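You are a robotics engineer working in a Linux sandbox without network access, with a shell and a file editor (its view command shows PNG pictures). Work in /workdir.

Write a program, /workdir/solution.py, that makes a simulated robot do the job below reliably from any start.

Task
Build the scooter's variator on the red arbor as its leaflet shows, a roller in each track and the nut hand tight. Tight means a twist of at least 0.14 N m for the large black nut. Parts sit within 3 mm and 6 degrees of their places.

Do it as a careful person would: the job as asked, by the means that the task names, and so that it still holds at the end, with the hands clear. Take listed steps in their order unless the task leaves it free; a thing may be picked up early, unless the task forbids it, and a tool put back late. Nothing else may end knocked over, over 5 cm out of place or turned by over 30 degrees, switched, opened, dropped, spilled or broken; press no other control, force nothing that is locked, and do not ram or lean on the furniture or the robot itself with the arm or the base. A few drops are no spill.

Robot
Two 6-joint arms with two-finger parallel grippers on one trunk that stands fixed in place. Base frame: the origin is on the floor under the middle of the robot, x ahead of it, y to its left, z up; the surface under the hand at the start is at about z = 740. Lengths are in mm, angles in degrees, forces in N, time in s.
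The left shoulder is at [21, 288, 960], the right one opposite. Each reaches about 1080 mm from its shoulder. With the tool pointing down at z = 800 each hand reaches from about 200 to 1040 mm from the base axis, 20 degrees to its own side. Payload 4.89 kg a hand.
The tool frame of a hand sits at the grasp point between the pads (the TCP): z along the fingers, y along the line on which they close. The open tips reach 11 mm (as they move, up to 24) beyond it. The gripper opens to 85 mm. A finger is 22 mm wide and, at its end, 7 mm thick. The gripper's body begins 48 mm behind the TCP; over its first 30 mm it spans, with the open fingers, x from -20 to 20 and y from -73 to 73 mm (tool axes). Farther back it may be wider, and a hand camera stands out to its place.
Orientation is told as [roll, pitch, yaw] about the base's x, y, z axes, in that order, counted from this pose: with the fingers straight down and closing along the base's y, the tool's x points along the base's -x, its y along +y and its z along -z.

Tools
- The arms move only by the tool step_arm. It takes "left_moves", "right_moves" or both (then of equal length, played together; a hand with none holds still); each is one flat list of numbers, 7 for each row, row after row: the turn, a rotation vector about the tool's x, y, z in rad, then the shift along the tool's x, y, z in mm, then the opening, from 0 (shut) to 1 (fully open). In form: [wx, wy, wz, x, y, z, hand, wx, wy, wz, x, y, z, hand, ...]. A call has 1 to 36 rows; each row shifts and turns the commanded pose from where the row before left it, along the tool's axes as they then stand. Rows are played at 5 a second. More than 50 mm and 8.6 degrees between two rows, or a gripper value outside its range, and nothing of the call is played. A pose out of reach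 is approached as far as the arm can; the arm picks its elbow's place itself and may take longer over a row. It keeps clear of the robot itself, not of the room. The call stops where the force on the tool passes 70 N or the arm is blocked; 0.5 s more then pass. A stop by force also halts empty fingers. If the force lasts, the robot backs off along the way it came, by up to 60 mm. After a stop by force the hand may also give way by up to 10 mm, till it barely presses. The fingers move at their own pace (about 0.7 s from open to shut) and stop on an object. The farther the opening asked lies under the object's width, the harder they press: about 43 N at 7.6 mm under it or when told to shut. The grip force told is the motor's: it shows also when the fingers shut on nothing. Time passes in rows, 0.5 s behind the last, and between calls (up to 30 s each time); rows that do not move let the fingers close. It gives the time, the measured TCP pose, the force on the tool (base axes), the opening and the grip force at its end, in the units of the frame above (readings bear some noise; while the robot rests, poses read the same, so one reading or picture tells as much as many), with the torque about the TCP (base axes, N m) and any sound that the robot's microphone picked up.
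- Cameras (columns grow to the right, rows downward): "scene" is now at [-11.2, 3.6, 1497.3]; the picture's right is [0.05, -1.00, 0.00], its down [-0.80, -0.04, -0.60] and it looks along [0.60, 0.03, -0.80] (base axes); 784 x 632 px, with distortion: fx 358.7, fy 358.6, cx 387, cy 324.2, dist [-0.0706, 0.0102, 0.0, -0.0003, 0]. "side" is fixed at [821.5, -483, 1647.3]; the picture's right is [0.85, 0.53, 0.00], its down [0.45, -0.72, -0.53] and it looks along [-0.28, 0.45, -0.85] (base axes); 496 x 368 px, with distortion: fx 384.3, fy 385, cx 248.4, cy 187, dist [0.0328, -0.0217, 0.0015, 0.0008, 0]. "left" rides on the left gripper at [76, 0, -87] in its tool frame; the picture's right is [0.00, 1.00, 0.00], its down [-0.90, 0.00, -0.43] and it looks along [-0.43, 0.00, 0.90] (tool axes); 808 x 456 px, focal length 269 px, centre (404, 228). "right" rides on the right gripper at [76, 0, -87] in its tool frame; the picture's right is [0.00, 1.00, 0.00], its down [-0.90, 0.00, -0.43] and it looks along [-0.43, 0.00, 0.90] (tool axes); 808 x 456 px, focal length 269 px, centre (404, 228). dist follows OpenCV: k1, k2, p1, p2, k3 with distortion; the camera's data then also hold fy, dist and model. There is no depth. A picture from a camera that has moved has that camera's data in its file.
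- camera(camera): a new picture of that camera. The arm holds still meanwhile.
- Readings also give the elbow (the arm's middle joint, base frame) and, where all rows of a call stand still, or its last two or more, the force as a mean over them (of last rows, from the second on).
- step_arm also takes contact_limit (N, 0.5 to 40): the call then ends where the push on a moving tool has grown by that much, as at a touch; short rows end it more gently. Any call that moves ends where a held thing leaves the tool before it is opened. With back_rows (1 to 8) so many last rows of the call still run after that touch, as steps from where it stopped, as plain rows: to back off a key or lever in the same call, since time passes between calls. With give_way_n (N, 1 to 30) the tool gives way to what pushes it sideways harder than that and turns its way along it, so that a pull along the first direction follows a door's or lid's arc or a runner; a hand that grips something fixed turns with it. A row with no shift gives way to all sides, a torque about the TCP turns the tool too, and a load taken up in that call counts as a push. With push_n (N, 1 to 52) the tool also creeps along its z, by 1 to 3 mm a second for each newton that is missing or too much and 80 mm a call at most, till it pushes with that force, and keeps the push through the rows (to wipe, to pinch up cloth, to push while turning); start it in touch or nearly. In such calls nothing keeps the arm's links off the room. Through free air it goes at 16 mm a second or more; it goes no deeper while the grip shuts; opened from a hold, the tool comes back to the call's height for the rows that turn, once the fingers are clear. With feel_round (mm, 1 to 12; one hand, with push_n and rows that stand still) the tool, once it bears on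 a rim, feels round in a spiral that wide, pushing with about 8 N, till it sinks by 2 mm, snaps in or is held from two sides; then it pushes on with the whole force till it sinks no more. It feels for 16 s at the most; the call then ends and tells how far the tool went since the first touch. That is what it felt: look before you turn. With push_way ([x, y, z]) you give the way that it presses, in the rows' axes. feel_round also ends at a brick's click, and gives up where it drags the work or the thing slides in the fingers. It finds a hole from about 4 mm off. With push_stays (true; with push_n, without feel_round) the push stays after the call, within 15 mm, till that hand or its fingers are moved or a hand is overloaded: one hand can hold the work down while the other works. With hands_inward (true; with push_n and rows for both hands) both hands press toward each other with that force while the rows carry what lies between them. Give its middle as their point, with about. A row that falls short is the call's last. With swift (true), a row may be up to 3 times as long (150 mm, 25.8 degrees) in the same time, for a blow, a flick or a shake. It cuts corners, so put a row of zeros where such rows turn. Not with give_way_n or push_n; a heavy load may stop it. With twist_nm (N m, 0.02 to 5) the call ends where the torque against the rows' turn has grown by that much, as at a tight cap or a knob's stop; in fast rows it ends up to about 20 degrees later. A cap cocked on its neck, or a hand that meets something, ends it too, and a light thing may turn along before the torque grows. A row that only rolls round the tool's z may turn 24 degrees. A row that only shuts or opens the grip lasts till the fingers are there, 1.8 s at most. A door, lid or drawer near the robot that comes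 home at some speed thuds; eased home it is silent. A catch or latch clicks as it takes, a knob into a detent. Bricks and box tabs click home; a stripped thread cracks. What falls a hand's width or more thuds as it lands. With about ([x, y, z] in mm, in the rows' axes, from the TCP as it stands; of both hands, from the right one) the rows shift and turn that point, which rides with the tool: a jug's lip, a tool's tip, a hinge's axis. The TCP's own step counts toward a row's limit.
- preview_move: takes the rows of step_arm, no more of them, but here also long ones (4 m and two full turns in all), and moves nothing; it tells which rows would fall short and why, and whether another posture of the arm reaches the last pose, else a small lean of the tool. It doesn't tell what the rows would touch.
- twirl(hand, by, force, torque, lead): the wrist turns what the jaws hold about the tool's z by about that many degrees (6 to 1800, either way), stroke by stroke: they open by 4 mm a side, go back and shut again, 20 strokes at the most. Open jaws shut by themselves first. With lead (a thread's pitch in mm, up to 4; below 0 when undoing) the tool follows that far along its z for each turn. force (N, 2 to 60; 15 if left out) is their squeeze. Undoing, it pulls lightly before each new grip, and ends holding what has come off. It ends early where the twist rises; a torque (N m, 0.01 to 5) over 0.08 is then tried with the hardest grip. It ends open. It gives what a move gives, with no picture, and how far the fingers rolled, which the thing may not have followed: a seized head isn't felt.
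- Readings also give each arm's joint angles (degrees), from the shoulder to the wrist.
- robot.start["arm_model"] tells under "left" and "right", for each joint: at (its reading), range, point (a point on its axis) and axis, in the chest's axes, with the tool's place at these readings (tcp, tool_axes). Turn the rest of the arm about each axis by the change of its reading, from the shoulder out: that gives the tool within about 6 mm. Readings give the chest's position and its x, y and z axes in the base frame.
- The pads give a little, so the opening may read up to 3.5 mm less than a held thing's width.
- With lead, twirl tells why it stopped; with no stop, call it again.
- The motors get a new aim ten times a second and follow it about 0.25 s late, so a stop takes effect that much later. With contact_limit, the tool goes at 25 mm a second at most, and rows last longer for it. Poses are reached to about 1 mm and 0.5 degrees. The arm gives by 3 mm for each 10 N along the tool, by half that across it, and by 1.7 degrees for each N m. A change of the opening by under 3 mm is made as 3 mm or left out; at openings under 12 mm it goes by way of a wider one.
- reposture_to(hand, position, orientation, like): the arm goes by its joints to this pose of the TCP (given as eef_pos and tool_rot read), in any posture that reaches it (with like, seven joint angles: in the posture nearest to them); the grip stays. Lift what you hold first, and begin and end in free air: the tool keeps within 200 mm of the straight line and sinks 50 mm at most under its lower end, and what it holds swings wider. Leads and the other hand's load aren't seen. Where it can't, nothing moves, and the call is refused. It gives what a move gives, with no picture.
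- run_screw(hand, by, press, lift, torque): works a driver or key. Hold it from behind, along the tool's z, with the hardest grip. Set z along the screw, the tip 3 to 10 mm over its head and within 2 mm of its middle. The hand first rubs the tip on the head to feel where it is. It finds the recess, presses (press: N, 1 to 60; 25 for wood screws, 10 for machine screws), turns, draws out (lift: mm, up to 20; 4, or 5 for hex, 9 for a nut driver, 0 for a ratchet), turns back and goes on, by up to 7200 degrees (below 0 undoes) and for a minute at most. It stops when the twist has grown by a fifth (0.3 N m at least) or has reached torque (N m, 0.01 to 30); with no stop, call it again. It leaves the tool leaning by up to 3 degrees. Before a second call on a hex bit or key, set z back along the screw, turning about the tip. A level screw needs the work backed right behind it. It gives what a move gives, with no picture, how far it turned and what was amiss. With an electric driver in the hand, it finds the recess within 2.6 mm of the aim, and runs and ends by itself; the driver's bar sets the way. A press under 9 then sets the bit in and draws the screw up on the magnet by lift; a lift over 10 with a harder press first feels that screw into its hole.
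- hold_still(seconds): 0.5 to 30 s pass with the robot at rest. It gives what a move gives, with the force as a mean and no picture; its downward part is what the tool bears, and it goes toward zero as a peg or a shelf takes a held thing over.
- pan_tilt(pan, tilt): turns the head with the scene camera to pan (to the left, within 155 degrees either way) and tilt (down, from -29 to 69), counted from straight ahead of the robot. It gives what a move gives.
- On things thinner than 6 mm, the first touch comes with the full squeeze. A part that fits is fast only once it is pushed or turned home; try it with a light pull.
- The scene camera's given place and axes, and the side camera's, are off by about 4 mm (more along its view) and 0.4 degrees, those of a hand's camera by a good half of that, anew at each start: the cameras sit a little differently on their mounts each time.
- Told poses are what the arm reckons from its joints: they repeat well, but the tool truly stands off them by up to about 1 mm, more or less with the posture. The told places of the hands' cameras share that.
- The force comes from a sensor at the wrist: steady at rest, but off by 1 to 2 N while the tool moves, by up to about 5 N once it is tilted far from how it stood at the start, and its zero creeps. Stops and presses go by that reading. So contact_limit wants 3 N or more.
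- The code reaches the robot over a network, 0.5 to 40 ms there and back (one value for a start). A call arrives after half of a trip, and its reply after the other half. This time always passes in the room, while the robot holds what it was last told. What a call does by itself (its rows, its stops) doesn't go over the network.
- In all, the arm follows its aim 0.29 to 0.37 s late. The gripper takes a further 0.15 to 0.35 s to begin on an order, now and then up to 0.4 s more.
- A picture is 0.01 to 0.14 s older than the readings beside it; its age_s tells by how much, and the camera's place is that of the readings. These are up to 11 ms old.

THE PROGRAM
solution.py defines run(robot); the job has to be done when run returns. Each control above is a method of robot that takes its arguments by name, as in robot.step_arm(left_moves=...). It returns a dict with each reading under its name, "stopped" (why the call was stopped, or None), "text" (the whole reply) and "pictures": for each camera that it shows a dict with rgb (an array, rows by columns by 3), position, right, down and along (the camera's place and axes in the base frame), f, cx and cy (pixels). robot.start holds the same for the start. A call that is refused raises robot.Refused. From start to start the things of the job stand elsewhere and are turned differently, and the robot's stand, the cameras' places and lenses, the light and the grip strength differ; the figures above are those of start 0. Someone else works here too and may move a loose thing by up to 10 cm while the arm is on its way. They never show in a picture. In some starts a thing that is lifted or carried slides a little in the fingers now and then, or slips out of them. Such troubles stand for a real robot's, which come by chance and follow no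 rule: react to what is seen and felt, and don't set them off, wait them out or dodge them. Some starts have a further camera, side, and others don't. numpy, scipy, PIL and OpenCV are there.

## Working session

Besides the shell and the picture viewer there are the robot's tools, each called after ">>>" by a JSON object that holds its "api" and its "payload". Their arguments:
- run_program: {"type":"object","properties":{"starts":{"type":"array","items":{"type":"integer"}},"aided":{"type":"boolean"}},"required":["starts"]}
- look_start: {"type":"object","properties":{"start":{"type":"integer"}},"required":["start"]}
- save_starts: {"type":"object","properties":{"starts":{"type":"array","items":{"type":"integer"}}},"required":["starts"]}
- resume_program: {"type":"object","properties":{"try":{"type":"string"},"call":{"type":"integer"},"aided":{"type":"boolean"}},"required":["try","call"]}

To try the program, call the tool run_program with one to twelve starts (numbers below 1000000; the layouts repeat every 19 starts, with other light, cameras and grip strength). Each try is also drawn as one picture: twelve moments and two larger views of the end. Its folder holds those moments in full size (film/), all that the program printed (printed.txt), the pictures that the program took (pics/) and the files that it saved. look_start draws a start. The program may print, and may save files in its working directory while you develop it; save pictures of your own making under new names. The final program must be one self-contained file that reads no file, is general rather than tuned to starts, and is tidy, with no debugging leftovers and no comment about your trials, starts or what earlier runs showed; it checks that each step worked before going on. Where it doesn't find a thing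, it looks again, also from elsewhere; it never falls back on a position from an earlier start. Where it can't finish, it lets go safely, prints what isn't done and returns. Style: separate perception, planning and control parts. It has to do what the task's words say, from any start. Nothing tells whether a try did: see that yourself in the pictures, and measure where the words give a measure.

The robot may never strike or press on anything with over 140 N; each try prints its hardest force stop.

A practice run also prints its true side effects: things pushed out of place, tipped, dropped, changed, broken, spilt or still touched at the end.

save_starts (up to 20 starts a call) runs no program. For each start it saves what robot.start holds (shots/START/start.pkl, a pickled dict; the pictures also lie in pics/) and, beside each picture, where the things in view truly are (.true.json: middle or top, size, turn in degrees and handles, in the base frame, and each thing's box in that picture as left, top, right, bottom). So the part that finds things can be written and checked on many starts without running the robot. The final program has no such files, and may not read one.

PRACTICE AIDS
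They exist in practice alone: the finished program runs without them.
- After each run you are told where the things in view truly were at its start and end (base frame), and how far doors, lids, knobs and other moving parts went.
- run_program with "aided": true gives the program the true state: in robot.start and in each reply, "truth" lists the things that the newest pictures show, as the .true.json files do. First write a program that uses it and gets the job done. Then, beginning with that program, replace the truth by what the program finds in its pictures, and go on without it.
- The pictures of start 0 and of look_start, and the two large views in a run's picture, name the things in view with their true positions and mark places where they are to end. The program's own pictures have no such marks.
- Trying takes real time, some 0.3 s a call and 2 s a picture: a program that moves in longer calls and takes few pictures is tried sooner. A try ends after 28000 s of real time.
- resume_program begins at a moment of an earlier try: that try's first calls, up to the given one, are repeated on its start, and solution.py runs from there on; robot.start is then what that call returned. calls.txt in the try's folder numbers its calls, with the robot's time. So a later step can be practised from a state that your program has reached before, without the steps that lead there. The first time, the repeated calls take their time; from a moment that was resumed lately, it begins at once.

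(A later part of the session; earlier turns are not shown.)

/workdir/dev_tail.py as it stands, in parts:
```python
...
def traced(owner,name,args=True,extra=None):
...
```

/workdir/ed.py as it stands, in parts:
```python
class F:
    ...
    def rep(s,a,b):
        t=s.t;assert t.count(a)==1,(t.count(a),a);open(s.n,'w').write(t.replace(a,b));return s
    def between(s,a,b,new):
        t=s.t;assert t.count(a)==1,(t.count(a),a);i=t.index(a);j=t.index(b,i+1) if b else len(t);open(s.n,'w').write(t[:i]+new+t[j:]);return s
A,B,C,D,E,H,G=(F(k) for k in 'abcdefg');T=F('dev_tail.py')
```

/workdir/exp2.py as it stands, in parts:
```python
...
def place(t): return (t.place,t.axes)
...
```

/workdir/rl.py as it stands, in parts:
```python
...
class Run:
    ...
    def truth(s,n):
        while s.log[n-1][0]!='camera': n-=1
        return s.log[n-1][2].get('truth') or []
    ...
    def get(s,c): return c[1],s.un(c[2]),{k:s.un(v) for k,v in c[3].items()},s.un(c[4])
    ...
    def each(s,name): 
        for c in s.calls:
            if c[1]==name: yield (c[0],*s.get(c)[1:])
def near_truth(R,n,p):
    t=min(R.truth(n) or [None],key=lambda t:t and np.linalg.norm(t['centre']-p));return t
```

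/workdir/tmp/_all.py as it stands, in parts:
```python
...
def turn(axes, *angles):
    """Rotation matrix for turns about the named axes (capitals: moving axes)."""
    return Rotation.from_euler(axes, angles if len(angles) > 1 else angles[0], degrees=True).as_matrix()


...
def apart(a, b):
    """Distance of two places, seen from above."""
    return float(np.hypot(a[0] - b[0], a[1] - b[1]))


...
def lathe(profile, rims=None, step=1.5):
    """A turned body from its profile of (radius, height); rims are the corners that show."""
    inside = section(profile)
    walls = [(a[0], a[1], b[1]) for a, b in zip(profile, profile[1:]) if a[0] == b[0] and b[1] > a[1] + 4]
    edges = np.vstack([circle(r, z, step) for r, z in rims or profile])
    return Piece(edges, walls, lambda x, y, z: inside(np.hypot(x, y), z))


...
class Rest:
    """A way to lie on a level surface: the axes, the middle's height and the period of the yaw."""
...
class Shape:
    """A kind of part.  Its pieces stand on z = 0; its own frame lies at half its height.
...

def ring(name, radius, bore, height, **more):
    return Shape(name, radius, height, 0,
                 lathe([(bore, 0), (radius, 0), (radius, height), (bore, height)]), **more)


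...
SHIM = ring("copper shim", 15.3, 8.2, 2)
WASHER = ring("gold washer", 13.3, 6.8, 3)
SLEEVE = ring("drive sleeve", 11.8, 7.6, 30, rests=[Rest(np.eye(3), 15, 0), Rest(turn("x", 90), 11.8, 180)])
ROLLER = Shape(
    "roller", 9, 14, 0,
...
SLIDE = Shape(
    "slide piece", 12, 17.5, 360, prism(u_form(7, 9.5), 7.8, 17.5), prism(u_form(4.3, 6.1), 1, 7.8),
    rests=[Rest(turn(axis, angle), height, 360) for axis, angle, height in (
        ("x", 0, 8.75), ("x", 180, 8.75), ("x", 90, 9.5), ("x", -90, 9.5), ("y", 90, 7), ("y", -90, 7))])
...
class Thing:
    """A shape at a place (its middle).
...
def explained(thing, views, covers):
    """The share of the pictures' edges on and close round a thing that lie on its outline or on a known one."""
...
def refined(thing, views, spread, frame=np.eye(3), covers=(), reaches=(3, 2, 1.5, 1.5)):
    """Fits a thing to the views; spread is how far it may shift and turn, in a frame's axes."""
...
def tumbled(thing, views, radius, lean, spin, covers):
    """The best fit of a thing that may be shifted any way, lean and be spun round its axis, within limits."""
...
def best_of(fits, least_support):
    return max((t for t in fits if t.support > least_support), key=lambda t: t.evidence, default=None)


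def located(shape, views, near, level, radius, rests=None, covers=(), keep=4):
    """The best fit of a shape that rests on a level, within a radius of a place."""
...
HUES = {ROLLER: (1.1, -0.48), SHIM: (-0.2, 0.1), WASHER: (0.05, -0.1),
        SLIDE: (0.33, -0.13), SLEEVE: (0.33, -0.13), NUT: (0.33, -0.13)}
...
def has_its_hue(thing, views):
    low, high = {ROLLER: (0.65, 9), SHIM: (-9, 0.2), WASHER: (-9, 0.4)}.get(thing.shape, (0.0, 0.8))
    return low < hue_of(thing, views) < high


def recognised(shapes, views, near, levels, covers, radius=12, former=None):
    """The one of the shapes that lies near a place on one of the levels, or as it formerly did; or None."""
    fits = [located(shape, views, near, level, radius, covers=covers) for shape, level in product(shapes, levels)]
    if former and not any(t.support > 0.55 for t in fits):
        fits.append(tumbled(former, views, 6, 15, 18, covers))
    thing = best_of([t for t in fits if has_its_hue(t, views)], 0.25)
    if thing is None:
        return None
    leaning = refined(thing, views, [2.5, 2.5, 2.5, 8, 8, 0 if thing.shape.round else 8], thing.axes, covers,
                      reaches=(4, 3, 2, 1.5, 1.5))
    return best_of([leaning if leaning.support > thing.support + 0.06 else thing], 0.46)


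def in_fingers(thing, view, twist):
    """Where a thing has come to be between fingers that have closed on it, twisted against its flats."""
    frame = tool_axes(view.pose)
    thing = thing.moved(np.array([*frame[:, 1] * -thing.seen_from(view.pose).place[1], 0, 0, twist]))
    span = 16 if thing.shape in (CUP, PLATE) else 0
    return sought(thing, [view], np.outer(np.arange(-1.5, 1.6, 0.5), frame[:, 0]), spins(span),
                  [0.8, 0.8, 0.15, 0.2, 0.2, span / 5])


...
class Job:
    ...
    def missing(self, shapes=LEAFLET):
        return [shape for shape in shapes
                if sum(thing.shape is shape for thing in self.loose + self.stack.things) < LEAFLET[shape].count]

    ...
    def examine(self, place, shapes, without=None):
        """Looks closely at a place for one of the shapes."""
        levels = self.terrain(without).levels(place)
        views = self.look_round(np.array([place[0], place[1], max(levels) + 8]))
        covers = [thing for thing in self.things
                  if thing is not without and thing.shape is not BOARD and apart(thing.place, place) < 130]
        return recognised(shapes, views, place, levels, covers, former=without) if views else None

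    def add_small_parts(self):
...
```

```bash
cd /workdir && cat dev_tail.py; echo ------; cat x_ring.py; echo ------; cat ed.py; echo -----; cat rl.py; echo -----; cat dev.py; echo -----; cat t16.py; echo ----; cat lg.py; ls runs | tail -20; ps aux | grep -v grep | grep -E "mon|python" | head
```

```text
# ---- development only
import pickle, time, traceback, sys
np.set_printoptions(suppress=True,legacy='1.25',linewidth=200)
SPENT={};CALLS=[];LOG=[];TRACE=[];TRUTH={}
def note(*a): TRACE.append('#%d '%len(LOG)+' '.join(str(x) for x in a))
class Recorder:
    def __init__(s,robot): s.robot=robot;s.start=robot.start;s.Refused=robot.Refused
    def __getattr__(s,name):
        def call(**kw):
            t0=time.time();r=getattr(s.robot,name)(**kw);SPENT[name]=SPENT.get(name,0)+time.time()-t0
            q={k:v for k,v in r.items() if k not in('text','pictures','arm_model')}
            if name=='camera': q['pictures']={k:{**p,'rgb':None} for k,p in r['pictures'].items()};TRUTH['now']=r.get('truth') or []
            else: q.pop('truth',None)
            LOG.append((name,kw,q))
            if r.get('stopped') and 'as much as was asked' not in r['stopped']: note('  STOP',r['stopped'][:110])
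            return r
        return call
def show(x,truth=True):
    if isinstance(x,Thing):
        t=min(TRUTH.get('now') or [None],key=lambda t:t and np.linalg.norm(t['centre']-x.place))
        tt=''
        if truth and t and np.linalg.norm(t['centre']-x.place)<25: tt=' ~%s%s y%d t%d'%(t['name'][-9:],(x.place-t['centre']).round(1).tolist(),t['yaw'],t['tilt'])
        return '<%s %s y%.1f l%.1f s%.2f%s>'%(x.shape.name.split()[-1],x.place.round(1).tolist(),x.yaw,x.lean,x.support,tt)
    if isinstance(x,Grasp): return '{%s %s w%.0f/%.0f c%.1f f%d}'%(x.side[0],x.pose.round(1).tolist()[:5],x.width,x.opening,x.cost,x.flip)
    if isinstance(x,Shape): return x.name.split()[-1]
    if isinstance(x,np.ndarray): return str(x.round(1).tolist())
    if isinstance(x,(list,tuple)): return '['+' '.join(show(y) for y in x)+']'
    if isinstance(x,float): return '%.1f'%x
    if isinstance(x,(View,Job,Hand,Stack)): return ''
    return str(x)
def traced(owner,name,args=True,extra=None):
    f=owner[name] if isinstance(owner,dict) else getattr(owner,name)
    def g(*a,**k):
        if args=='before': note(name,show(a[1:]))
        r=f(*a,**k)
        if args!='before': note(' ',name,show(a[1:2]) if args else '','->',show(r),extra(r,*a) if extra else '')
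        return r
    if isinstance(owner,dict): owner[name]=g
    else: setattr(owner,name,g)
G=globals()
for n in('do_step','pick','put_down','survey_table'): traced(Job,n,'before')
traced(Job,'examine');traced(Job,'check_hold',False,lambda r,j:show(j.hand.held))
traced(Job,'find_fixtures',False,lambda r,j:show([*j.stack.arbors.values(),j.board,*j.loose])+show([h.mount for h in j.hands.values()]))
traced(Hand,'feel_down',True,lambda r,h,*a:'%s F%s w%.1f'%(show(h.pose),h.reply[h.side+'_force'],h.width))
traced(Hand,'pinch',True,lambda r,h,*a:'%s w%.1f g%.1f F%s'%(a,h.width,h.reply[h.side+'_grip_force'],h.reply[h.side+'_force']) if not r else '')
traced(Hand,'twirl',True,lambda r,h,*a:'%s %s'%(show(h.pose),h.reply.get('fingers rolled')))
traced(G,'in_fingers',False,lambda r,t,v,*a:'w%.1f in tool %s'%(v.width,show(r.seen_from(v.pose).place)))
traced(G,'read_stack',False,lambda r,st,shape,vs,side:show(st.parts[shape]+(st.parts[CUP] if shape is ROLLER else st.parts[PLATE] if shape is SLIDE else [])))
_look=Hand.look
def look(s):
    v=_look(s);v.tag=(len(LOG),s.side,v.pose,v.width);v.hand=s;return v
Hand.look=look
def plain(x):
    if isinstance(x,View): return ('#view',*x.tag,x.hand.mount,x.hand.wood_hue)
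    if isinstance(x,Thing): return ('#thing',x.shape.name,x.place,x.axes,x.support,x.evidence)
    if isinstance(x,Shape): return ('#shape',x.name)
    if isinstance(x,Stack): return ('#stack',plain(list(x.arbors.values())),plain(x.things[1:]))
    if isinstance(x,Survey): return None
    if isinstance(x,(list,tuple)): return [plain(y) for y in x]
    return x
def kept(name):
    f=G[name]
    def g(*a,**k):
        p=plain(a);r=f(*a,**k);CALLS.append((len(LOG),name,p,{n:plain(v) for n,v in k.items()},plain(r)));return r
    G[name]=g
traced(G,'stray_on_stack',False)
for n in('stray_on_stack','recognised','in_fingers','still_in_fingers','read_stack'): kept(n)
_sv=Survey.__init__
def _svi(s,views): _sv(s,views);CALLS.append((len(LOG),'Survey',[plain(views)],{},None))
Survey.__init__=_svi
_init=Setback.__init__
def _noted(s,*a): note('SETBACK',*a);_init(s,*a)
Setback.__init__=_noted
_run=run
def run(robot):
    t0=time.time();c0=time.process_time()
    try: _run(Recorder(robot))
    except Exception: print(traceback.format_exc()[-150:]);note(traceback.format_exc())
    finally:
        open('trace.txt','w').write('\n'.join(TRACE)+'\n')
        pickle.dump(({k:v for k,v in robot.start.items() if k!='pictures'},LOG,CALLS),open('log.pkl','wb'))
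        print('calls',len(LOG),'real %.0f cpu %.0f'%(time.time()-t0,time.process_time()-c0),{k[:3]:round(v) for k,v in SPENT.items()},'setbacks',sum('SETBACK' in l for l in TRACE))
------

_build=Job.build
def build(self):
    c=self.hand.robot.start['truth'][0]['centre']
    if c[:2]==[519,95]:
        _build(self)
        hand=self.hand;nut=self.stack.parts[NUT][0]
        g=mounting_grasps(nut,[hand.arm],self.terrain(nut))[0]
        self.travel(shifted(g.pose,30*UP),opening=g.opening);hand.feel_down(g.pose[2])
        for k in range(4):
            r=hand.twirl(-900,force=20,lead=-1.75,torque=1.0);note('RES',r,hand.width,hand.reply[hand.side+'_grip_force'],hand.reply['text'][-500:])
            if hand.reply[hand.side+'_grip_force']>4: break
        hand.opening=11;hand.rise(30);note('RES',hand.width,hand.reply[hand.side+'_grip_force']);hand.look()
        return
    if c[:2]!=[571,137]: return _build(self)
    self.park(); self.hand=self.hands['left']; self.find_fixtures()
    self.add_small_parts()
    for shape in (SHIM,):
        self.take(shape); thing=self.put_down()
        for pitch,press,d,ax in [(p,*o) for p in(8,20,35,55) for o in((1,-4.5,9),(3,-4.5,9),(3,-4.5,12),(7,-4.5,11),(3,-8,11))]+[(0,14,-4.5,0),(0,14,-9,0)]:
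            try:
                thing=self.inspected(thing)
                hand=self.use('right');w=30.6
                goal=with_tips_at(np.array([*thing.place[:2],TABLE]),w+5,0,pitch)
                X=tool_axes(goal)[:,0];X=X*-np.sign(X[2]+1e-9)
                goal=shifted(goal,-X*ax)
                self.travel(shifted(goal,20*UP),opening=w+5);hand.line_up(shifted(goal,8*UP))
                hand.feel_down(goal[2]-6,step=1.0,limit=3)
                st=lambda:'z%.1f F%.1f w%.1f g%.1f'%(hand.pose[2]-goal[2],hand.reply['right_force'][2],hand.width,hand.reply['right_grip_force'])
                hand.play([shifted(hand.aim,-press*UP)])
                s=[st()]
                hand.set_fingers(w+d);s.append(st())
                try:
                    hand.move(at_height(hand.aim,goal[2]+15),1.5);s.append(st())
                    hand.move(shifted(hand.aim,[0,60,0]),30);hand.move(shifted(hand.aim,[0,-60,0]),30);s.append(st())
                except Setback: s.append('X'+st())
                hand.look()
                tr=[(t['centre'],t['tilt']) for t in TRUTH['now'] if shape.name[-4:] in t['name']]
                note('RES',pitch,press,d,ax,' | '.join(s),tr)
                if hand.reply['right_grip_force']>2: hand.move(at_height(hand.aim,goal[2]+1.5),4)
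                hand.set_fingers(w+12);hand.rise(30)
            except Setback as e:
                if not any(t.shape is shape for t in self.loose): self.search()
                thing=next(t for t in self.loose if t.shape is shape)
Job.build=build
------
class F:
    def __init__(s,k):
        import glob
        s.n=glob.glob('src/%s_*.py'%k)[0] if len(k)==1 else k
    @property
    def t(s): return open(s.n).read()
    def rep(s,a,b):
        t=s.t;assert t.count(a)==1,(t.count(a),a);open(s.n,'w').write(t.replace(a,b));return s
    def between(s,a,b,new):
        t=s.t;assert t.count(a)==1,(t.count(a),a);i=t.index(a);j=t.index(b,i+1) if b else len(t);open(s.n,'w').write(t[:i]+new+t[j:]);return s
A,B,C,D,E,H,G=(F(k) for k in 'abcdefg');T=F('dev_tail.py')
-----
# offline access to a recorded run:  R=Run('019_start1'); R.call(n) -> (name,args,kw,result); R.view(n)
from dev import *
import os
M=use()
SH={v.name:v for v in vars(M).values() if isinstance(v,M.Shape)}
class Run:
    def __init__(s,run):
        s.dir=glob.glob('runs/%s*'%run)[0] if not os.path.isdir('runs/'+run) else 'runs/'+run
        s.start,s.log,s.calls=pickle.load(open(s.dir+'/log.pkl','rb'));s.cache={}
    def truth(s,n):
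        while s.log[n-1][0]!='camera': n-=1
        return s.log[n-1][2].get('truth') or []
    def rgb(s,n,side):
        fs=sorted((f for f in glob.glob(s.dir+'/pics/*.png') if '/000_' not in f),key=lambda f:int(f.split('/')[-1].split('_')[0]))
        f=fs[sum(c[0]=='camera' for c in s.log[:n])-1];assert side in f
        return cv2.imread(f)[...,::-1]
    def un(s,x):
        if isinstance(x,tuple) and x and isinstance(x[0],str):
            if x[0]=='#view':
                _,n,side,pose,w,mount,hue=x
                if n not in s.cache:
                    if len(s.cache)>24: s.cache.clear()
                    p=dict(s.log[n-1][2]['pictures'][side]);p['rgb']=s.rgb(n,side);s.cache[n]=v=M.View(p,pose,w,mount,hue);v.n=n;v.side=side
                return s.cache[n]
            if x[0]=='#thing': return M.Thing(SH[x[1]],*x[2:])
            if x[0]=='#shape': return SH[x[1]]
            if x[0]=='#stack':
                st=M.Stack(dict(zip(M.SIDES,s.un(x[1]))))
                for t in s.un(x[2]): st.parts[t.shape].append(t)
                return st
        if isinstance(x,list): return [s.un(y) for y in x]
        return x
    def get(s,c): return c[1],s.un(c[2]),{k:s.un(v) for k,v in c[3].items()},s.un(c[4])
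    def call(s,n,name=None): return s.get(min((c for c in s.calls if name in(None,c[1])),key=lambda c:abs(c[0]-n)))
    def each(s,name): 
        for c in s.calls:
            if c[1]==name: yield (c[0],*s.get(c)[1:])
def near_truth(R,n,p):
    t=min(R.truth(n) or [None],key=lambda t:t and np.linalg.norm(t['centre']-p));return t
-----
import sys,glob,pickle,time
from mont import *
def use(*mods):
    src=''.join(open(f).read() for f in sorted(glob.glob('src/*.py')) if not mods or f[4] in mods)
    open('tmp/_all.py','w').write(src)
    sys.path.insert(0,'tmp'); sys.modules.pop('_all',None)
    import _all
    sys._getframe(1).f_globals.update({k:v for k,v in vars(_all).items() if not k.startswith('__')})
    return _all
def draw(view,outlines,centre,w=120,h=None,k=4,text=None,g=0.7):
    h=h or w
    c=view.pixels(np.array(centre,float)) if len(centre)==3 else np.array(centre,float)
    im=gam(crop(view.rgb[...,::-1].astype(np.uint8).copy(),c[0],c[1],w,h,k),g)
    for o,col in zip(outlines,[(0,0,255),(0,255,0),(255,0,255),(255,255,0)]*9):
        for q in view.pixels(o[:,:3]):
            cv2.circle(im,tuple(((q-c+[w/2,h/2])*k*4).round().astype(int)),3,col,-1,cv2.LINE_AA,2)
    im=im[::-1,::-1].copy()
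    if text: cv2.putText(im,text,(4,14),0,0.45,(0,255,255),1)
    return im
def views(run):
    d=data(run);V=sys.modules['_all'].View
    class D(dict):
        def __missing__(s,n):
            p=d['pics'][n];s[n]=V(p,p['pose'],p['width'],p.get('mount',np.zeros(6)));s[n].truth=p.get('truth');return s[n]
    r=D();r.names=list(d['pics']);r.d=d;return r
def state(f): return pickle.load(open('runs/'+f,'rb'))
def out(t,v,covers=()): return sys.modules['_all'].carried(t.outline(v,covers),t.axes,t.place)
def write(ims,n=3,f='a'): cv2.imwrite('tmp/%s.png'%f,grid(ims,n))
-----
from rl import *
import sys
rows={}
for run in sys.argv[1:]:
    R=Run(run)
    for n,a,k,res in R.each('recognised'):
        shapes,vs,near,levels,covers=a
        f=lambda t:'%s s%.2f e%.0f x%.2f l%.0f h%.2f'%(t.shape.name[-5:],t.support,t.evidence,explained(t,vs,covers),t.lean,hue_of(t,vs))
        if res is not None:
            res=rated(res,vs,covers);rows.setdefault(res.shape.name,[]).append('%.2f/%.2f'%(res.support,explained(res,vs,covers)));continue
        t0=time.time()
        fits=[tumbled(Thing(sh,np.array([*near[:2],levels[0]+10])),vs,9,180 if sh is SLIDE else 90,sh.rests[0].period/2,covers) for sh in shapes]
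        fits.sort(key=lambda t:-t.evidence)
        print(run[-7:],n,np.round(near[:2]),'|',' ; '.join(f(t) for t in fits[:3]),'%.0fs'%(time.time()-t0))
for k,v in rows.items(): print(k,' '.join(sorted(v)[:14]))
----
import sys,pickle,glob
import numpy as np
d=glob.glob('runs/%s'%sys.argv[1])[0]
start,log,calls=pickle.load(open(d+'/log.pkl','rb'))
for spec in sys.argv[2:]:
    a,_,b=spec.partition('-')
    for n in range(int(a),int(b or a)+1):
        name,kw,r=log[n-1]
        side='left' if 'left_moves' in kw or 'left' in (kw.get('hand'),kw.get('camera')) else 'right'
        if name=='camera': print(n,'cam',side);continue
        m=np.array(kw.get(side+'_moves',[0]*7)).reshape(-1,7)
        print(n,name[:5],side[0],len(m),'op%.1f'%(m[-1,6]*85),{k:v for k,v in kw.items() if 'moves' not in k},r.get('clock'),r[side+'_eef_pos'],r[side+'_tool_rot'],'F',r[side+'_force'],'w',r[side+'_grip_width'],'g',r[side+'_grip_force'],(r.get('stopped') or '')[:90],r.get('sound',''))
010_start0
011_start0
012_start0
013_start0
014_start0
015_start0
016_start0
017_start0
018_start1
019_start0
019_start1
019_start13
020_start1
020_start13
021_start0
021_start1
021_start13
021_start2
021_start3
021_start4
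root      1420  0.2  0.0      0     0 ?        I    20:56   0:08 [kdamond.0]
```

```bash
cd /workdir && cat > t17.py <<'EOF'
from rl import *
import sys
cases=[]
for run in ['021_start0','021_start1','021_start2','021_start3','021_start4','021_start13']:
    R=Run(run)
    for c in R.calls:
        if c[1]!='recognised': continue
        n=c[0];near=c[2][2]
        t=[t for t in R.truth(n) if 'sleeve' in t['name'] and apart(t['centre'],near)<14]
        if t:
            _,a,k,res=R.get(c);cases.append((run,n,a,t[0]))
def mk(r,b,h,c):
    return Shape('drive sleeve',r,h,0,lathe([(b,0),(r-c,0),(r,c),(r,h-c),(r-c,h),(b,h)],rims=[(b,0),(r-c/3,c/3),(r-c/3,h-c/3),(b,h)]),rests=[Rest(np.eye(3),h/2,0),Rest(turn('x',90),r,180)])
base=[located(SLEEVE,a[1],a[2],a[3][-1] if t['centre'][2]>760 else a[3][0],12,covers=a[4]) for _,_,a,t in cases]
print([(r,n,t['centre'],t['tilt'],t.get('size')) for r,n,a,t in cases])
for r,b,h,c in [(11.8,7.6,30,0.01),(11.8,7.6,30,1),(11.5,7.6,30,1),(11.5,7.9,30,1),(11.5,7.5,30,0.5),(11.3,7.6,30,1),(12,7.6,30,1),(11.5,7.3,30,1),(11.5,8.2,30,1),(11.5,7.6,29.4,1),(11.5,7.6,30,1.6)]:
    S=mk(r,b,h,c)
    o=[refined(replace(t,shape=S),a[1],[2,2,2,3,3,0],t.axes,a[4]) for t,(_,_,a,_) in zip(base,cases)]
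    print(r,b,h,c,' '.join('%.2f/%.2f'%(t.support,explained(t,a[1],a[4])) for t,(_,_,a,_) in zip(o,cases)),[round(t.place[2],1) for t in o])
EOF
python t17.py
```

```text
[('021_start0', 106, [719.0, -81.0, 755.0], 0, [24.0, 24.0, 30.0]), ('021_start1', 121, [726.0, -125.0, 755.0], 0, [24.0, 24.0, 30.0]), ('021_start1', 158, [726.0, -125.0, 755.0], 0, [24.0, 24.0, 30.0]), ('021_start2', 149, [845.0, -287.0, 755.0], 0, [24.0, 24.0, 30.0]), ('021_start3', 141, [819.0, -407.0, 751.0], 90, [24.0, 24.0, 30.0]), ('021_start4', 149, [480.0, 66.0, 755.0], 0, [24.0, 24.0, 30.0]), ('021_start13', 120, [533.0, -93.0, 751.0], 90, [24.0, 24.0, 30.0])]
11.8 7.6 30 0.01 0.58/0.69 0.59/0.65 0.61/0.66 0.71/0.73 0.46/0.34 0.65/0.66 0.53/0.30 [np.float64(752.8), np.float64(753.3), np.float64(753.0), np.float64(755.0), np.float64(751.5), np.float64(754.7), np.float64(750.9)]
11.8 7.6 30 1 0.61/0.70 0.64/0.69 0.62/0.69 0.72/0.72 0.52/0.36 0.69/0.69 0.58/0.33 [np.float64(753.3), np.float64(753.7), np.float64(753.7), np.float64(755.3), np.float64(750.9), np.float64(753.9), np.float64(751.3)]
11.5 7.6 30 1 0.61/0.70 0.60/0.69 0.61/0.70 0.65/0.71 0.53/0.37 0.66/0.68 0.57/0.34 [np.float64(753.3), np.float64(754.5), np.float64(754.2), np.float64(755.5), np.float64(751.3), np.float64(754.0), np.float64(751.8)]
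11.5 7.9 30 1 0.62/0.71 0.64/0.72 0.64/0.73 0.62/0.67 0.54/0.37 0.68/0.69 0.56/0.33 [np.float64(753.4), np.float64(754.4), np.float64(754.1), np.float64(755.3), np.float64(751.4), np.float64(753.9), np.float64(751.9)]
11.5 7.5 30 0.5 0.61/0.71 0.60/0.69 0.60/0.70 0.68/0.73 0.51/0.37 0.67/0.70 0.56/0.33 [np.float64(753.2), np.float64(754.0), np.float64(754.0), np.float64(755.6), np.float64(751.3), np.float64(753.6), np.float64(751.3)]
11.3 7.6 30 1 0.59/0.67 0.59/0.67 0.60/0.69 0.60/0.65 0.52/0.37 0.63/0.65 0.55/0.33 [np.float64(753.2), np.float64(754.6), np.float64(754.3), np.float64(755.3), np.float64(751.5), np.float64(754.3), np.float64(751.9)]
12 7.6 30 1 0.61/0.70 0.63/0.66 0.64/0.66 0.73/0.71 0.51/0.36 0.67/0.69 0.58/0.32 [np.float64(752.7), np.float64(753.5), np.float64(753.5), np.float64(755.3), np.float64(750.5), np.float64(754.5), np.float64(751.3)]
11.5 7.3 30 1 0.59/0.67 0.57/0.61 0.56/0.65 0.63/0.67 0.52/0.37 0.65/0.65 0.55/0.34 [np.float64(753.7), np.float64(754.7), np.float64(754.5), np.float64(756.0), np.float64(751.3), np.float64(754.4), np.float64(751.7)]
11.5 8.2 30 1 0.60/0.67 0.65/0.70 0.66/0.72 0.61/0.62 0.55/0.36 0.66/0.69 0.58/0.33 [np.float64(753.9), np.float64(754.4), np.float64(754.3), np.float64(756.5), np.float64(751.3), np.float64(754.4), np.float64(751.8)]
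11.5 7.6 29.4 1 0.60/0.70 0.59/0.69 0.61/0.71 0.64/0.70 0.54/0.37 0.67/0.68 0.57/0.35 [np.float64(753.5), np.float64(754.7), np.float64(754.5), np.float64(755.8), np.float64(751.9), np.float64(754.2), np.float64(751.6)]
11.5 7.6 30 1.6 0.57/0.67 0.57/0.66 0.57/0.68 0.60/0.65 0.53/0.37 0.62/0.64 0.55/0.34 [np.float64(753.4), np.float64(754.7), np.float64(754.4), np.float64(755.0), np.float64(752.1), np.float64(754.2), np.float64(752.0)]
```

```bash
cd /workdir && python - <<'EOF'
from ed import *
C.rep('''SLEEVE = ring("drive sleeve", 11.8, 7.6, 30, rests=[Rest(np.eye(3), 15, 0), Rest(turn("x", 90), 11.8, 180)])
''','''SLEEVE = Shape(
    "drive sleeve", 11.7, 30, 0,
    lathe([(7.9, 0), (10.7, 0), (11.7, 1), (11.7, 29), (10.7, 30), (7.9, 30)],
          rims=[(7.9, 0), (11.4, 0.3), (11.4, 29.7), (7.9, 30)]),
    rests=[Rest(np.eye(3), 15, 0), Rest(turn("x", 90), 11.4, 180)])
''')
C.rep('''def ring(name, radius, bore, height, **more):
    return Shape(name, radius, height, 0,
                 lathe([(bore, 0), (radius, 0), (radius, height), (bore, height)]), **more)
''','''def ring(name, radius, bore, height):
    return Shape(name, radius, height, 0, lathe([(bore, 0), (radius, 0), (radius, height), (bore, height)]))
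''')
D.between('def recognised(','def in_fingers(','''def convincing(fits, views, covers):
    """The best of the fits whose outlines the pictures bear out well, or fairly with few edges left over."""
    return best_of([t for t in fits if has_its_hue(t, views)
                    and (t.support > 0.46 or t.support > 0.4 and explained(t, views, covers) > 0.7)], 0)


def recognised(shapes, views, near, levels, covers, radius=12, former=None):
    """The one of the shapes that lies near a place on one of the levels, or as it formerly did; or None."""
    fits = [located(shape, views, near, level, radius, covers=covers) for shape, level in product(shapes, levels)]
    if former and not any(t.support > 0.55 for t in fits):
        fits.append(tumbled(former, views, 6, 15, 18, covers))
    thing = best_of([t for t in fits if has_its_hue(t, views)], 0.25)
    if thing is None:
        return None
    leaning = refined(thing, views, [2.5, 2.5, 2.5, 8, 8, 0 if thing.shape.round else 8], thing.axes, covers,
                      reaches=(4, 3, 2, 1.5, 1.5))
    return convincing([leaning if leaning.support > thing.support + 0.06 else thing], views, covers)


def propped(shapes, views, near, levels, covers):
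    """The one of the small shapes that lies near a place in any attitude, or None."""
    guesses = [Thing(shape, np.array([near[0], near[1], np.mean(levels) + 9])) for shape in shapes if shape in HUES]
    most_lean = {SLIDE: 180, SHIM: 60, WASHER: 60}
    return convincing([tumbled(t, views, 9, most_lean.get(t.shape, 90), 0 if t.shape.round else t.shape.rests[0].period / 2,
                               covers) for t in guesses], views, covers)


''')
G.rep('''        return recognised(shapes, views, place, levels, covers, former=without) if views else None
''','''        if not views:
            return None
        return (recognised(shapes, views, place, levels, covers, former=without)
                or propped(shapes if without else self.missing(shapes), views, place, levels, covers))
''')
T.rep("for n in('stray_on_stack','recognised',","traced(G,'propped',False)\nfor n in('stray_on_stack','propped','recognised',")
EOF
cat > t18.py <<'EOF'
from rl import *
import sys
for run in sys.argv[1:]:
    R=Run(run)
    for n,a,k,res in R.each('recognised'):
        shapes,vs,near,levels,covers=a
        if res is not None and res.support>0.55: continue
        t0=time.time()
        r=recognised(*a,**k);how='rec'
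        if r is None: r=propped(shapes,vs,near,levels,covers);how='prop'
        t=near_truth(R,n,np.array([*near[:2],750]))
        print(run[-7:],n,np.round(near[:2]),np.round(levels),how,r and '%s %s s%.2f x%.2f l%.0f'%(r.shape.name,r.place.round(1),r.support,explained(r,vs,covers),r.lean),'| truth',t and (t['name'],t['centre'],t['tilt']),'%.0fs'%(time.time()-t0))
        if r and r.shape is SLIDE: print((r.axes).round(2).tolist())
EOF
python t18.py 021_start2 021_start13 021_start3
```

```text
_start2 78 [ 566. -114.] [740.] prop nut [ 564.5 -114.   751. ] s0.67 x0.75 l39 | truth ('blue roller weight', [555.0, -162.0, 759.0], 90) 31s
_start2 157 [ 616. -388.] [740.] prop None | truth ('cream slide piece', [621.0, -339.0, 759.0], 0) 39s
_start2 165 [ 554. -446.] [740.] prop None | truth ('cream slide piece', [621.0, -339.0, 759.0], 0) 34s
_start2 173 [ 556. -382.] [740.] prop None | truth ('cream slide piece', [621.0, -339.0, 759.0], 0) 40s
_start2 180 [634.  40.] [750.] prop None | truth ('vaned pulley face', [573.0, 158.0, 757.0], 0) 34s
_start2 186 [632.  24.] [775.] prop None | truth ('cream slide piece', [520.0, -67.0, 749.0], 0) 2s
_start2 192 [632.  21.] [775.] prop None | truth ('cream slide piece', [520.0, -67.0, 749.0], 0) 2s
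start13 120 [532. -94.] [740.] rec drive sleeve [533.4 -93.3 751.4] s0.55 x0.32 l90 | truth ('steel drive sleeve', [533.0, -93.0, 751.0], 90) 2s
start13 127 [ 604. -230.] [751.] rec slide piece [ 603.1 -230.5  759.5] s0.44 x0.81 l94 | truth ('cream slide piece', [603.0, -230.0, 759.0], 99) 2s
[[0.09, 0.43, 0.9], [-0.03, -0.9, 0.44], [1.0, -0.07, -0.06]]
start13 157 [ 606. -448.] [740.] prop None | truth ('cream slide piece', [529.0, -380.0, 749.0], 0) 41s
start13 165 [ 664. -446.] [740.] prop None | truth ('blue roller weight', [647.0, -342.0, 759.0], 90) 38s
start13 173 [ 672. -506.] [740.] prop None | truth ('blue roller weight', [647.0, -342.0, 759.0], 90) 34s
start13 181 [ 746. -560.] [740.] prop None | truth ('blue roller weight', [647.0, -342.0, 759.0], 90) 33s
start13 189 [ 882. -568.] [740.] prop None | truth ('cream slide piece', [864.0, -313.0, 749.0], 0) 32s
_start3 141 [ 820. -408.] [740.] rec drive sleeve [ 818.8 -406.8  751.1] s0.55 x0.36 l90 | truth ('steel drive sleeve', [819.0, -407.0, 751.0], 90) 2s
```

>>> {"api": "run_program", "payload": {"starts": [13,1,0,2,3,4], "aided": true}}

```text
start 13: the program ran to its end; ended at 684 s after 487 calls; force stops 0; side effects: none; picture: runs/022_start13/film.png
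truly, at the start (base frame, mm): vaned pulley face middle [571.0, 137.0, 757.0], turned -179.0 degrees; ribbed roller cup middle [549.0, 324.0, 760.0], turned -120.0 degrees; notched ramp plate middle [753.0, -2.0, 746.0], turned -173.0 degrees; starter gear middle [712.0, 212.0, 745.0], turned -75.0 degrees; wide copper shim middle [764.0, -189.0, 760.0], turned -86.0 degrees; steel drive sleeve middle [533.0, -93.0, 751.0], turned -86.0 degrees; gold washer middle [771.0, -292.0, 760.0], turned -86.0 degrees; blue roller weight middle [587.0, -206.0, 759.0], turned 4.0 degrees; blue roller weight middle [592.0, -276.0, 759.0], turned 4.0 degrees; blue roller weight middle [597.0, -346.0, 759.0], turned 4.0 degrees; blue roller weight middle [637.0, -203.0, 759.0], turned 4.0 degrees; blue roller weight middle [642.0, -272.0, 759.0], turned 4.0 degrees; blue roller weight middle [647.0, -342.0, 759.0], turned 4.0 degrees; cream slide piece middle [603.0, -230.0, 759.0], turned 4.0 degrees; cream slide piece middle [864.0, -313.0, 749.0], turned 111.0 degrees; cream slide piece middle [529.0, -380.0, 749.0], turned 156.0 degrees
truly, at the end (base frame, mm): vaned pulley face middle [571.0, 137.0, 757.0], turned -179.0 degrees; ribbed roller cup middle [549.0, 324.0, 760.0], turned -120.0 degrees; notched ramp plate middle [753.0, -2.0, 746.0], turned -173.0 degrees; starter gear middle [712.0, 212.0, 745.0], turned -75.0 degrees; wide copper shim middle [765.0, -96.0, 741.0], turned -68.0 degrees; steel drive sleeve middle [533.0, -93.0, 751.0], turned -86.0 degrees; gold washer middle [771.0, -292.0, 760.0], turned -86.0 degrees; blue roller weight middle [587.0, -206.0, 759.0], turned 4.0 degrees; blue roller weight middle [592.0, -276.0, 759.0], turned 4.0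 degrees; blue roller weight middle [597.0, -346.0, 759.0], turned 4.0 degrees; blue roller weight middle [637.0, -203.0, 759.0], turned 4.0 degrees; blue roller weight middle [642.0, -272.0, 759.0], turned 4.0 degrees; blue roller weight middle [647.0, -342.0, 759.0], turned 4.0 degrees; cream slide piece middle [603.0, -230.0, 759.0], turned 4.0 degrees; cream slide piece middle [864.0, -313.0, 749.0], turned 111.0 degrees; cream slide piece middle [472.0, -436.0, 749.0], turned 151.0 degrees
Not done: pulley face, copper shim, drive sleeve, roller cup, roller, ramp plate, slide piece, starter gear, gold washer, nut, tightening the nut
calls 487 real 732 cpu 35 {'ste': 624, 'cam': 65} setbacks 16

start 1: the program ran to its end; ended at 1502 s after 791 calls; force stops 0; side effects: va nut is still touched; picture: runs/022_start1/film.png
truly, at the start (base frame, mm): vaned pulley face middle [519.0, 95.0, 757.0], turned 141.0 degrees; ribbed roller cup middle [579.0, 277.0, 760.0], turned 85.0 degrees; notched ramp plate middle [736.0, 134.0, 746.0], turned 85.0 degrees; starter gear middle [790.0, 310.0, 745.0], turned 46.0 degrees; wide copper shim middle [753.0, -231.0, 760.0], turned -90.0 degrees; steel drive sleeve middle [726.0, -125.0, 755.0], turned -52.0 degrees; gold washer middle [754.0, -334.0, 760.0], turned -90.0 degrees; blue roller weight middle [575.0, -238.0, 759.0], turned 0.0 degrees; blue roller weight middle [576.0, -308.0, 759.0], turned 0.0 degrees; blue roller weight middle [576.0, -378.0, 759.0], turned 0.0 degrees; blue roller weight middle [625.0, -237.0, 759.0], turned 0.0 degrees; blue roller weight middle [626.0, -307.0, 759.0], turned 0.0 degrees; blue roller weight middle [626.0, -377.0, 759.0], turned 0.0 degrees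; cream slide piece middle [773.0, -39.0, 749.0], turned -3.0 degrees; cream slide piece middle [843.0, -331.0, 749.0], turned 145.0 degrees; cream slide piece middle [400.0, -243.0, 749.0], turned -91.0 degrees
truly, at the end (base frame, mm): vaned pulley face middle [626.0, -60.0, 793.0], turned 147.0 degrees; ribbed roller cup middle [626.0, -60.0, 831.0], turned 31.0 degrees; notched ramp plate middle [625.0, -60.0, 847.0], turned 32.0 degrees; starter gear middle [625.0, -60.0, 858.0], turned 15.0 degrees; wide copper shim middle [626.0, -60.0, 811.0], turned -70.0 degrees; steel drive sleeve middle [625.0, -60.0, 826.0], turned -49.0 degrees; gold washer middle [626.0, -60.0, 864.0], turned -28.0 degrees; blue roller weight middle [600.0, -74.0, 831.0], turned -149.0 degrees; blue roller weight middle [600.0, -46.0, 831.0], turned 151.0 degrees; blue roller weight middle [626.0, -89.0, 831.0], turned -89.0 degrees; blue roller weight middle [650.0, -45.0, 831.0], turned 31.0 degrees; blue roller weight middle [651.0, -73.0, 831.0], turned -29.0 degrees; blue roller weight middle [624.0, -31.0, 831.0], turned 91.0 degrees; cream slide piece middle [645.0, -22.0, 846.0], turned 61.0 degrees; cream slide piece middle [649.0, -97.0, 846.0], turned -58.0 degrees; cream slide piece middle [582.0, -61.0, 846.0], turned -178.0 degrees
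The variator is built and its nut is hand tight.
calls 791 real 1898 cpu 63 {'ste': 1189, 'cam': 114, 'twi': 526} setbacks 1

start 0: the program ran to its end; ended at 1322 s after 799 calls; force stops 0; side effects: none; picture: runs/022_start0/film.png
truly, at the start (base frame, mm): vaned pulley face middle [429.0, 74.0, 757.0], turned -81.0 degrees; ribbed roller cup middle [426.0, 348.0, 760.0], turned 135.0 degrees; notched ramp plate middle [696.0, 192.0, 746.0], turned 163.0 degrees; starter gear middle [843.0, 303.0, 745.0], turned 98.0 degrees; wide copper shim middle [719.0, -186.0, 760.0], turned -94.0 degrees; steel drive sleeve middle [719.0, -81.0, 755.0], turned 23.0 degrees; gold washer middle [711.0, -289.0, 760.0], turned -94.0 degrees; blue roller weight middle [542.0, -177.0, 759.0], turned -4.0 degrees; blue roller weight middle [536.0, -247.0, 759.0], turned -4.0 degrees; blue roller weight middle [531.0, -317.0, 759.0], turned -4.0 degrees; blue roller weight middle [592.0, -181.0, 759.0], turned -4.0 degrees; blue roller weight middle [586.0, -251.0, 759.0], turned -4.0 degrees; blue roller weight middle [581.0, -321.0, 759.0], turned -4.0 degrees; cream slide piece middle [584.0, 117.0, 749.0], turned 85.0 degrees; cream slide piece middle [671.0, -226.0, 759.0], turned -50.0 degrees; cream slide piece middle [699.0, 6.0, 749.0], turned 27.0 degrees
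truly, at the end (base frame, mm): vaned pulley face middle [591.0, -8.0, 793.0], turned -72.0 degrees; ribbed roller cup middle [592.0, -8.0, 831.0], turned 151.0 degrees; notched ramp plate middle [592.0, -8.0, 847.0], turned 151.0 degrees; starter gear middle [591.0, -8.0, 858.0], turned 72.0 degrees; wide copper shim middle [591.0, -9.0, 810.0], turned -81.0 degrees; steel drive sleeve middle [592.0, -8.0, 826.0], turned 33.0 degrees; gold washer middle [592.0, -8.0, 864.0], turned 6.0 degrees; blue roller weight middle [617.0, 7.0, 831.0], turned 31.0 degrees; blue roller weight middle [592.0, -37.0, 831.0], turned -89.0 degrees; blue roller weight middle [592.0, 21.0, 831.0], turned 91.0 degrees; blue roller weight middle [567.0, -22.0, 831.0], turned -149.0 degrees; blue roller weight middle [617.0, -22.0, 831.0], turned -29.0 degrees; blue roller weight middle [566.0, 5.0, 831.0], turned 151.0 degrees; cream slide piece middle [549.0, -9.0, 846.0], turned -179.0 degrees; cream slide piece middle [614.0, -45.0, 846.0], turned -60.0 degrees; cream slide piece middle [612.0, 29.0, 846.0], turned 62.0 degrees
The variator is built and its nut is hand tight.
calls 799 real 1612 cpu 68 {'ste': 1197, 'cam': 111, 'twi': 238} setbacks 1

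start 2: the program ran to its end; ended at 3024 s after 2013 calls; force stops 0; side effects: none; picture: runs/022_start2/film.png
truly, at the start (base frame, mm): vaned pulley face middle [573.0, 158.0, 757.0], turned 119.0 degrees; ribbed roller cup middle [522.0, 398.0, 760.0], turned 88.0 degrees; notched ramp plate middle [755.0, 126.0, 746.0], turned 3.0 degrees; starter gear middle [696.0, 293.0, 745.0], turned -3.0 degrees; wide copper shim middle [733.0, -165.0, 760.0], turned -92.0 degrees; steel drive sleeve middle [845.0, -287.0, 755.0], turned 44.0 degrees; gold washer middle [729.0, -268.0, 760.0], turned -92.0 degrees; blue roller weight middle [555.0, -162.0, 759.0], turned -2.0 degrees; blue roller weight middle [552.0, -232.0, 759.0], turned -2.0 degrees; blue roller weight middle [549.0, -302.0, 759.0], turned -2.0 degrees; blue roller weight middle [605.0, -164.0, 759.0], turned -2.0 degrees; blue roller weight middle [602.0, -234.0, 759.0], turned -2.0 degrees; blue roller weight middle [599.0, -304.0, 759.0], turned -2.0 degrees; cream slide piece middle [398.0, -102.0, 749.0], turned 160.0 degrees; cream slide piece middle [520.0, -67.0, 749.0], turned 117.0 degrees; cream slide piece middle [621.0, -339.0, 759.0], turned -75.0 degrees
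truly, at the end (base frame, mm): vaned pulley face middle [619.0, 19.0, 793.0], turned 107.0 degrees; ribbed roller cup middle [620.0, 19.0, 831.0], turned 23.0 degrees; notched ramp plate middle [620.0, 19.0, 847.0], turned 23.0 degrees; starter gear middle [696.0, 293.0, 745.0], turned -3.0 degrees; wide copper shim middle [619.0, 19.0, 811.0], turned -73.0 degrees; steel drive sleeve middle [620.0, 18.0, 826.0], turned 69.0 degrees; gold washer middle [729.0, -268.0, 760.0], turned -92.0 degrees; blue roller weight middle [647.0, 31.0, 831.0], turned 25.0 degrees; blue roller weight middle [644.0, 2.0, 831.0], turned -37.0 degrees; blue roller weight middle [624.0, 48.0, 831.0], turned 82.0 degrees; blue roller weight middle [594.0, 8.0, 831.0], turned -157.0 degrees; blue roller weight middle [616.0, -10.0, 831.0], turned -97.0 degrees; blue roller weight middle [597.0, 36.0, 831.0], turned 143.0 degrees; cream slide piece middle [577.0, 24.0, 846.0], turned 173.0 degrees; cream slide piece middle [479.0, 83.0, 747.0], turned 160.0 degrees; cream slide piece middle [647.0, 54.0, 846.0], turned 53.0 degrees
Stopped: the slide piece could not be set ready
Not done: slide piece, starter gear, gold washer, nut, tightening the nut
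calls 2013 real 3525 cpu 319 {'ste': 2966, 'cam': 237} setbacks 12

start 3: the program ran to its end; ended at 1226 s after 718 calls; force stops 0; side effects: none; picture: runs/022_start3/film.png
truly, at the start (base frame, mm): vaned pulley face middle [453.0, 45.0, 757.0], turned -160.0 degrees; ribbed roller cup middle [391.0, 201.0, 760.0], turned -57.0 degrees; notched ramp plate middle [746.0, -79.0, 746.0], turned -86.0 degrees; starter gear middle [671.0, 382.0, 745.0], turned 24.0 degrees; wide copper shim middle [757.0, -200.0, 760.0], turned -81.0 degrees; steel drive sleeve middle [819.0, -407.0, 751.0], turned 4.0 degrees; gold washer middle [773.0, -302.0, 760.0], turned -81.0 degrees; blue roller weight middle [582.0, -233.0, 759.0], turned 9.0 degrees; blue roller weight middle [593.0, -302.0, 759.0], turned 9.0 degrees; blue roller weight middle [604.0, -371.0, 759.0], turned 9.0 degrees; blue roller weight middle [632.0, -225.0, 759.0], turned 9.0 degrees; blue roller weight middle [643.0, -294.0, 759.0], turned 9.0 degrees; blue roller weight middle [654.0, -363.0, 759.0], turned 9.0 degrees; cream slide piece middle [770.0, -367.0, 759.0], turned 116.0 degrees; cream slide piece middle [459.0, -318.0, 749.0], turned -38.0 degrees; cream slide piece middle [469.0, -193.0, 749.0], turned -78.0 degrees
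truly, at the end (base frame, mm): vaned pulley face middle [600.0, -46.0, 793.0], turned -176.0 degrees; ribbed roller cup middle [601.0, -45.0, 831.0], turned -89.0 degrees; notched ramp plate middle [600.0, -45.0, 847.0], turned -90.0 degrees; starter gear middle [599.0, -46.0, 858.0], turned -18.0 degrees; wide copper shim middle [600.0, -46.0, 810.0], turned -59.0 degrees; steel drive sleeve middle [600.0, -45.0, 826.0], turned 130.0 degrees; gold washer middle [600.0, -46.0, 864.0], turned 3.0 degrees; blue roller weight middle [576.0, -60.0, 831.0], turned -149.0 degrees; blue roller weight middle [575.0, -32.0, 831.0], turned 151.0 degrees; blue roller weight middle [601.0, -74.0, 831.0], turned -89.0 degrees; blue roller weight middle [625.0, -30.0, 831.0], turned 31.0 degrees; blue roller weight middle [626.0, -59.0, 831.0], turned -29.0 degrees; blue roller weight middle [600.0, -17.0, 831.0], turned 91.0 degrees; cream slide piece middle [622.0, -82.0, 846.0], turned -59.0 degrees; cream slide piece middle [622.0, -7.0, 846.0], turned 61.0 degrees; cream slide piece middle [557.0, -46.0, 846.0], turned -180.0 degrees
The variator is built and its nut is hand tight.
calls 718 real 1557 cpu 64 {'ste': 1151, 'cam': 103, 'twi': 240} setbacks 0

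start 4: the program ran to its end; ended at 1533 s after 944 calls; force stops 0; side effects: none; picture: runs/022_start4/film.png
truly, at the start (base frame, mm): vaned pulley face middle [458.0, 178.0, 757.0], turned 57.0 degrees; ribbed roller cup middle [682.0, 406.0, 760.0], turned -175.0 degrees; notched ramp plate middle [678.0, 153.0, 746.0], turned -102.0 degrees; starter gear middle [736.0, 280.0, 745.0], turned 28.0 degrees; wide copper shim middle [710.0, -166.0, 760.0], turned -86.0 degrees; steel drive sleeve middle [480.0, 66.0, 755.0], turned 10.0 degrees; gold washer middle [717.0, -269.0, 760.0], turned -86.0 degrees; blue roller weight middle [533.0, -184.0, 759.0], turned 4.0 degrees; blue roller weight middle [538.0, -254.0, 759.0], turned 4.0 degrees; blue roller weight middle [543.0, -324.0, 759.0], turned 4.0 degrees; blue roller weight middle [583.0, -180.0, 759.0], turned 4.0 degrees; blue roller weight middle [588.0, -250.0, 759.0], turned 4.0 degrees; blue roller weight middle [593.0, -320.0, 759.0], turned 4.0 degrees; cream slide piece middle [715.0, 4.0, 749.0], turned 139.0 degrees; cream slide piece middle [672.0, -279.0, 759.0], turned 144.0 degrees; cream slide piece middle [861.0, -247.0, 749.0], turned 71.0 degrees
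truly, at the end (base frame, mm): vaned pulley face middle [598.0, -2.0, 793.0], turned 42.0 degrees; ribbed roller cup middle [599.0, -1.0, 831.0], turned 150.0 degrees; notched ramp plate middle [599.0, -1.0, 847.0], turned -91.0 degrees; starter gear middle [599.0, -1.0, 858.0], turned 0.0 degrees; wide copper shim middle [600.0, -1.0, 810.0], turned -75.0 degrees; steel drive sleeve middle [599.0, -1.0, 826.0], turned -4.0 degrees; gold washer middle [600.0, -1.0, 864.0], turned -56.0 degrees; blue roller weight middle [574.0, -15.0, 831.0], turned -150.0 degrees; blue roller weight middle [624.0, -15.0, 831.0], turned -31.0 degrees; blue roller weight middle [574.0, 13.0, 831.0], turned 151.0 degrees; blue roller weight middle [599.0, 28.0, 831.0], turned 89.0 degrees; blue roller weight middle [624.0, 14.0, 831.0], turned -150.0 degrees; blue roller weight middle [600.0, -30.0, 831.0], turned -90.0 degrees; cream slide piece middle [556.0, 0.0, 846.0], turned 180.0 degrees; cream slide piece middle [620.0, -38.0, 846.0], turned -61.0 degrees; cream slide piece middle [621.0, 35.0, 846.0], turned 60.0 degrees
The variator is built and its nut is hand tight.
calls 944 real 1881 cpu 99 {'ste': 1399, 'cam': 134, 'twi': 242} setbacks 4
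```

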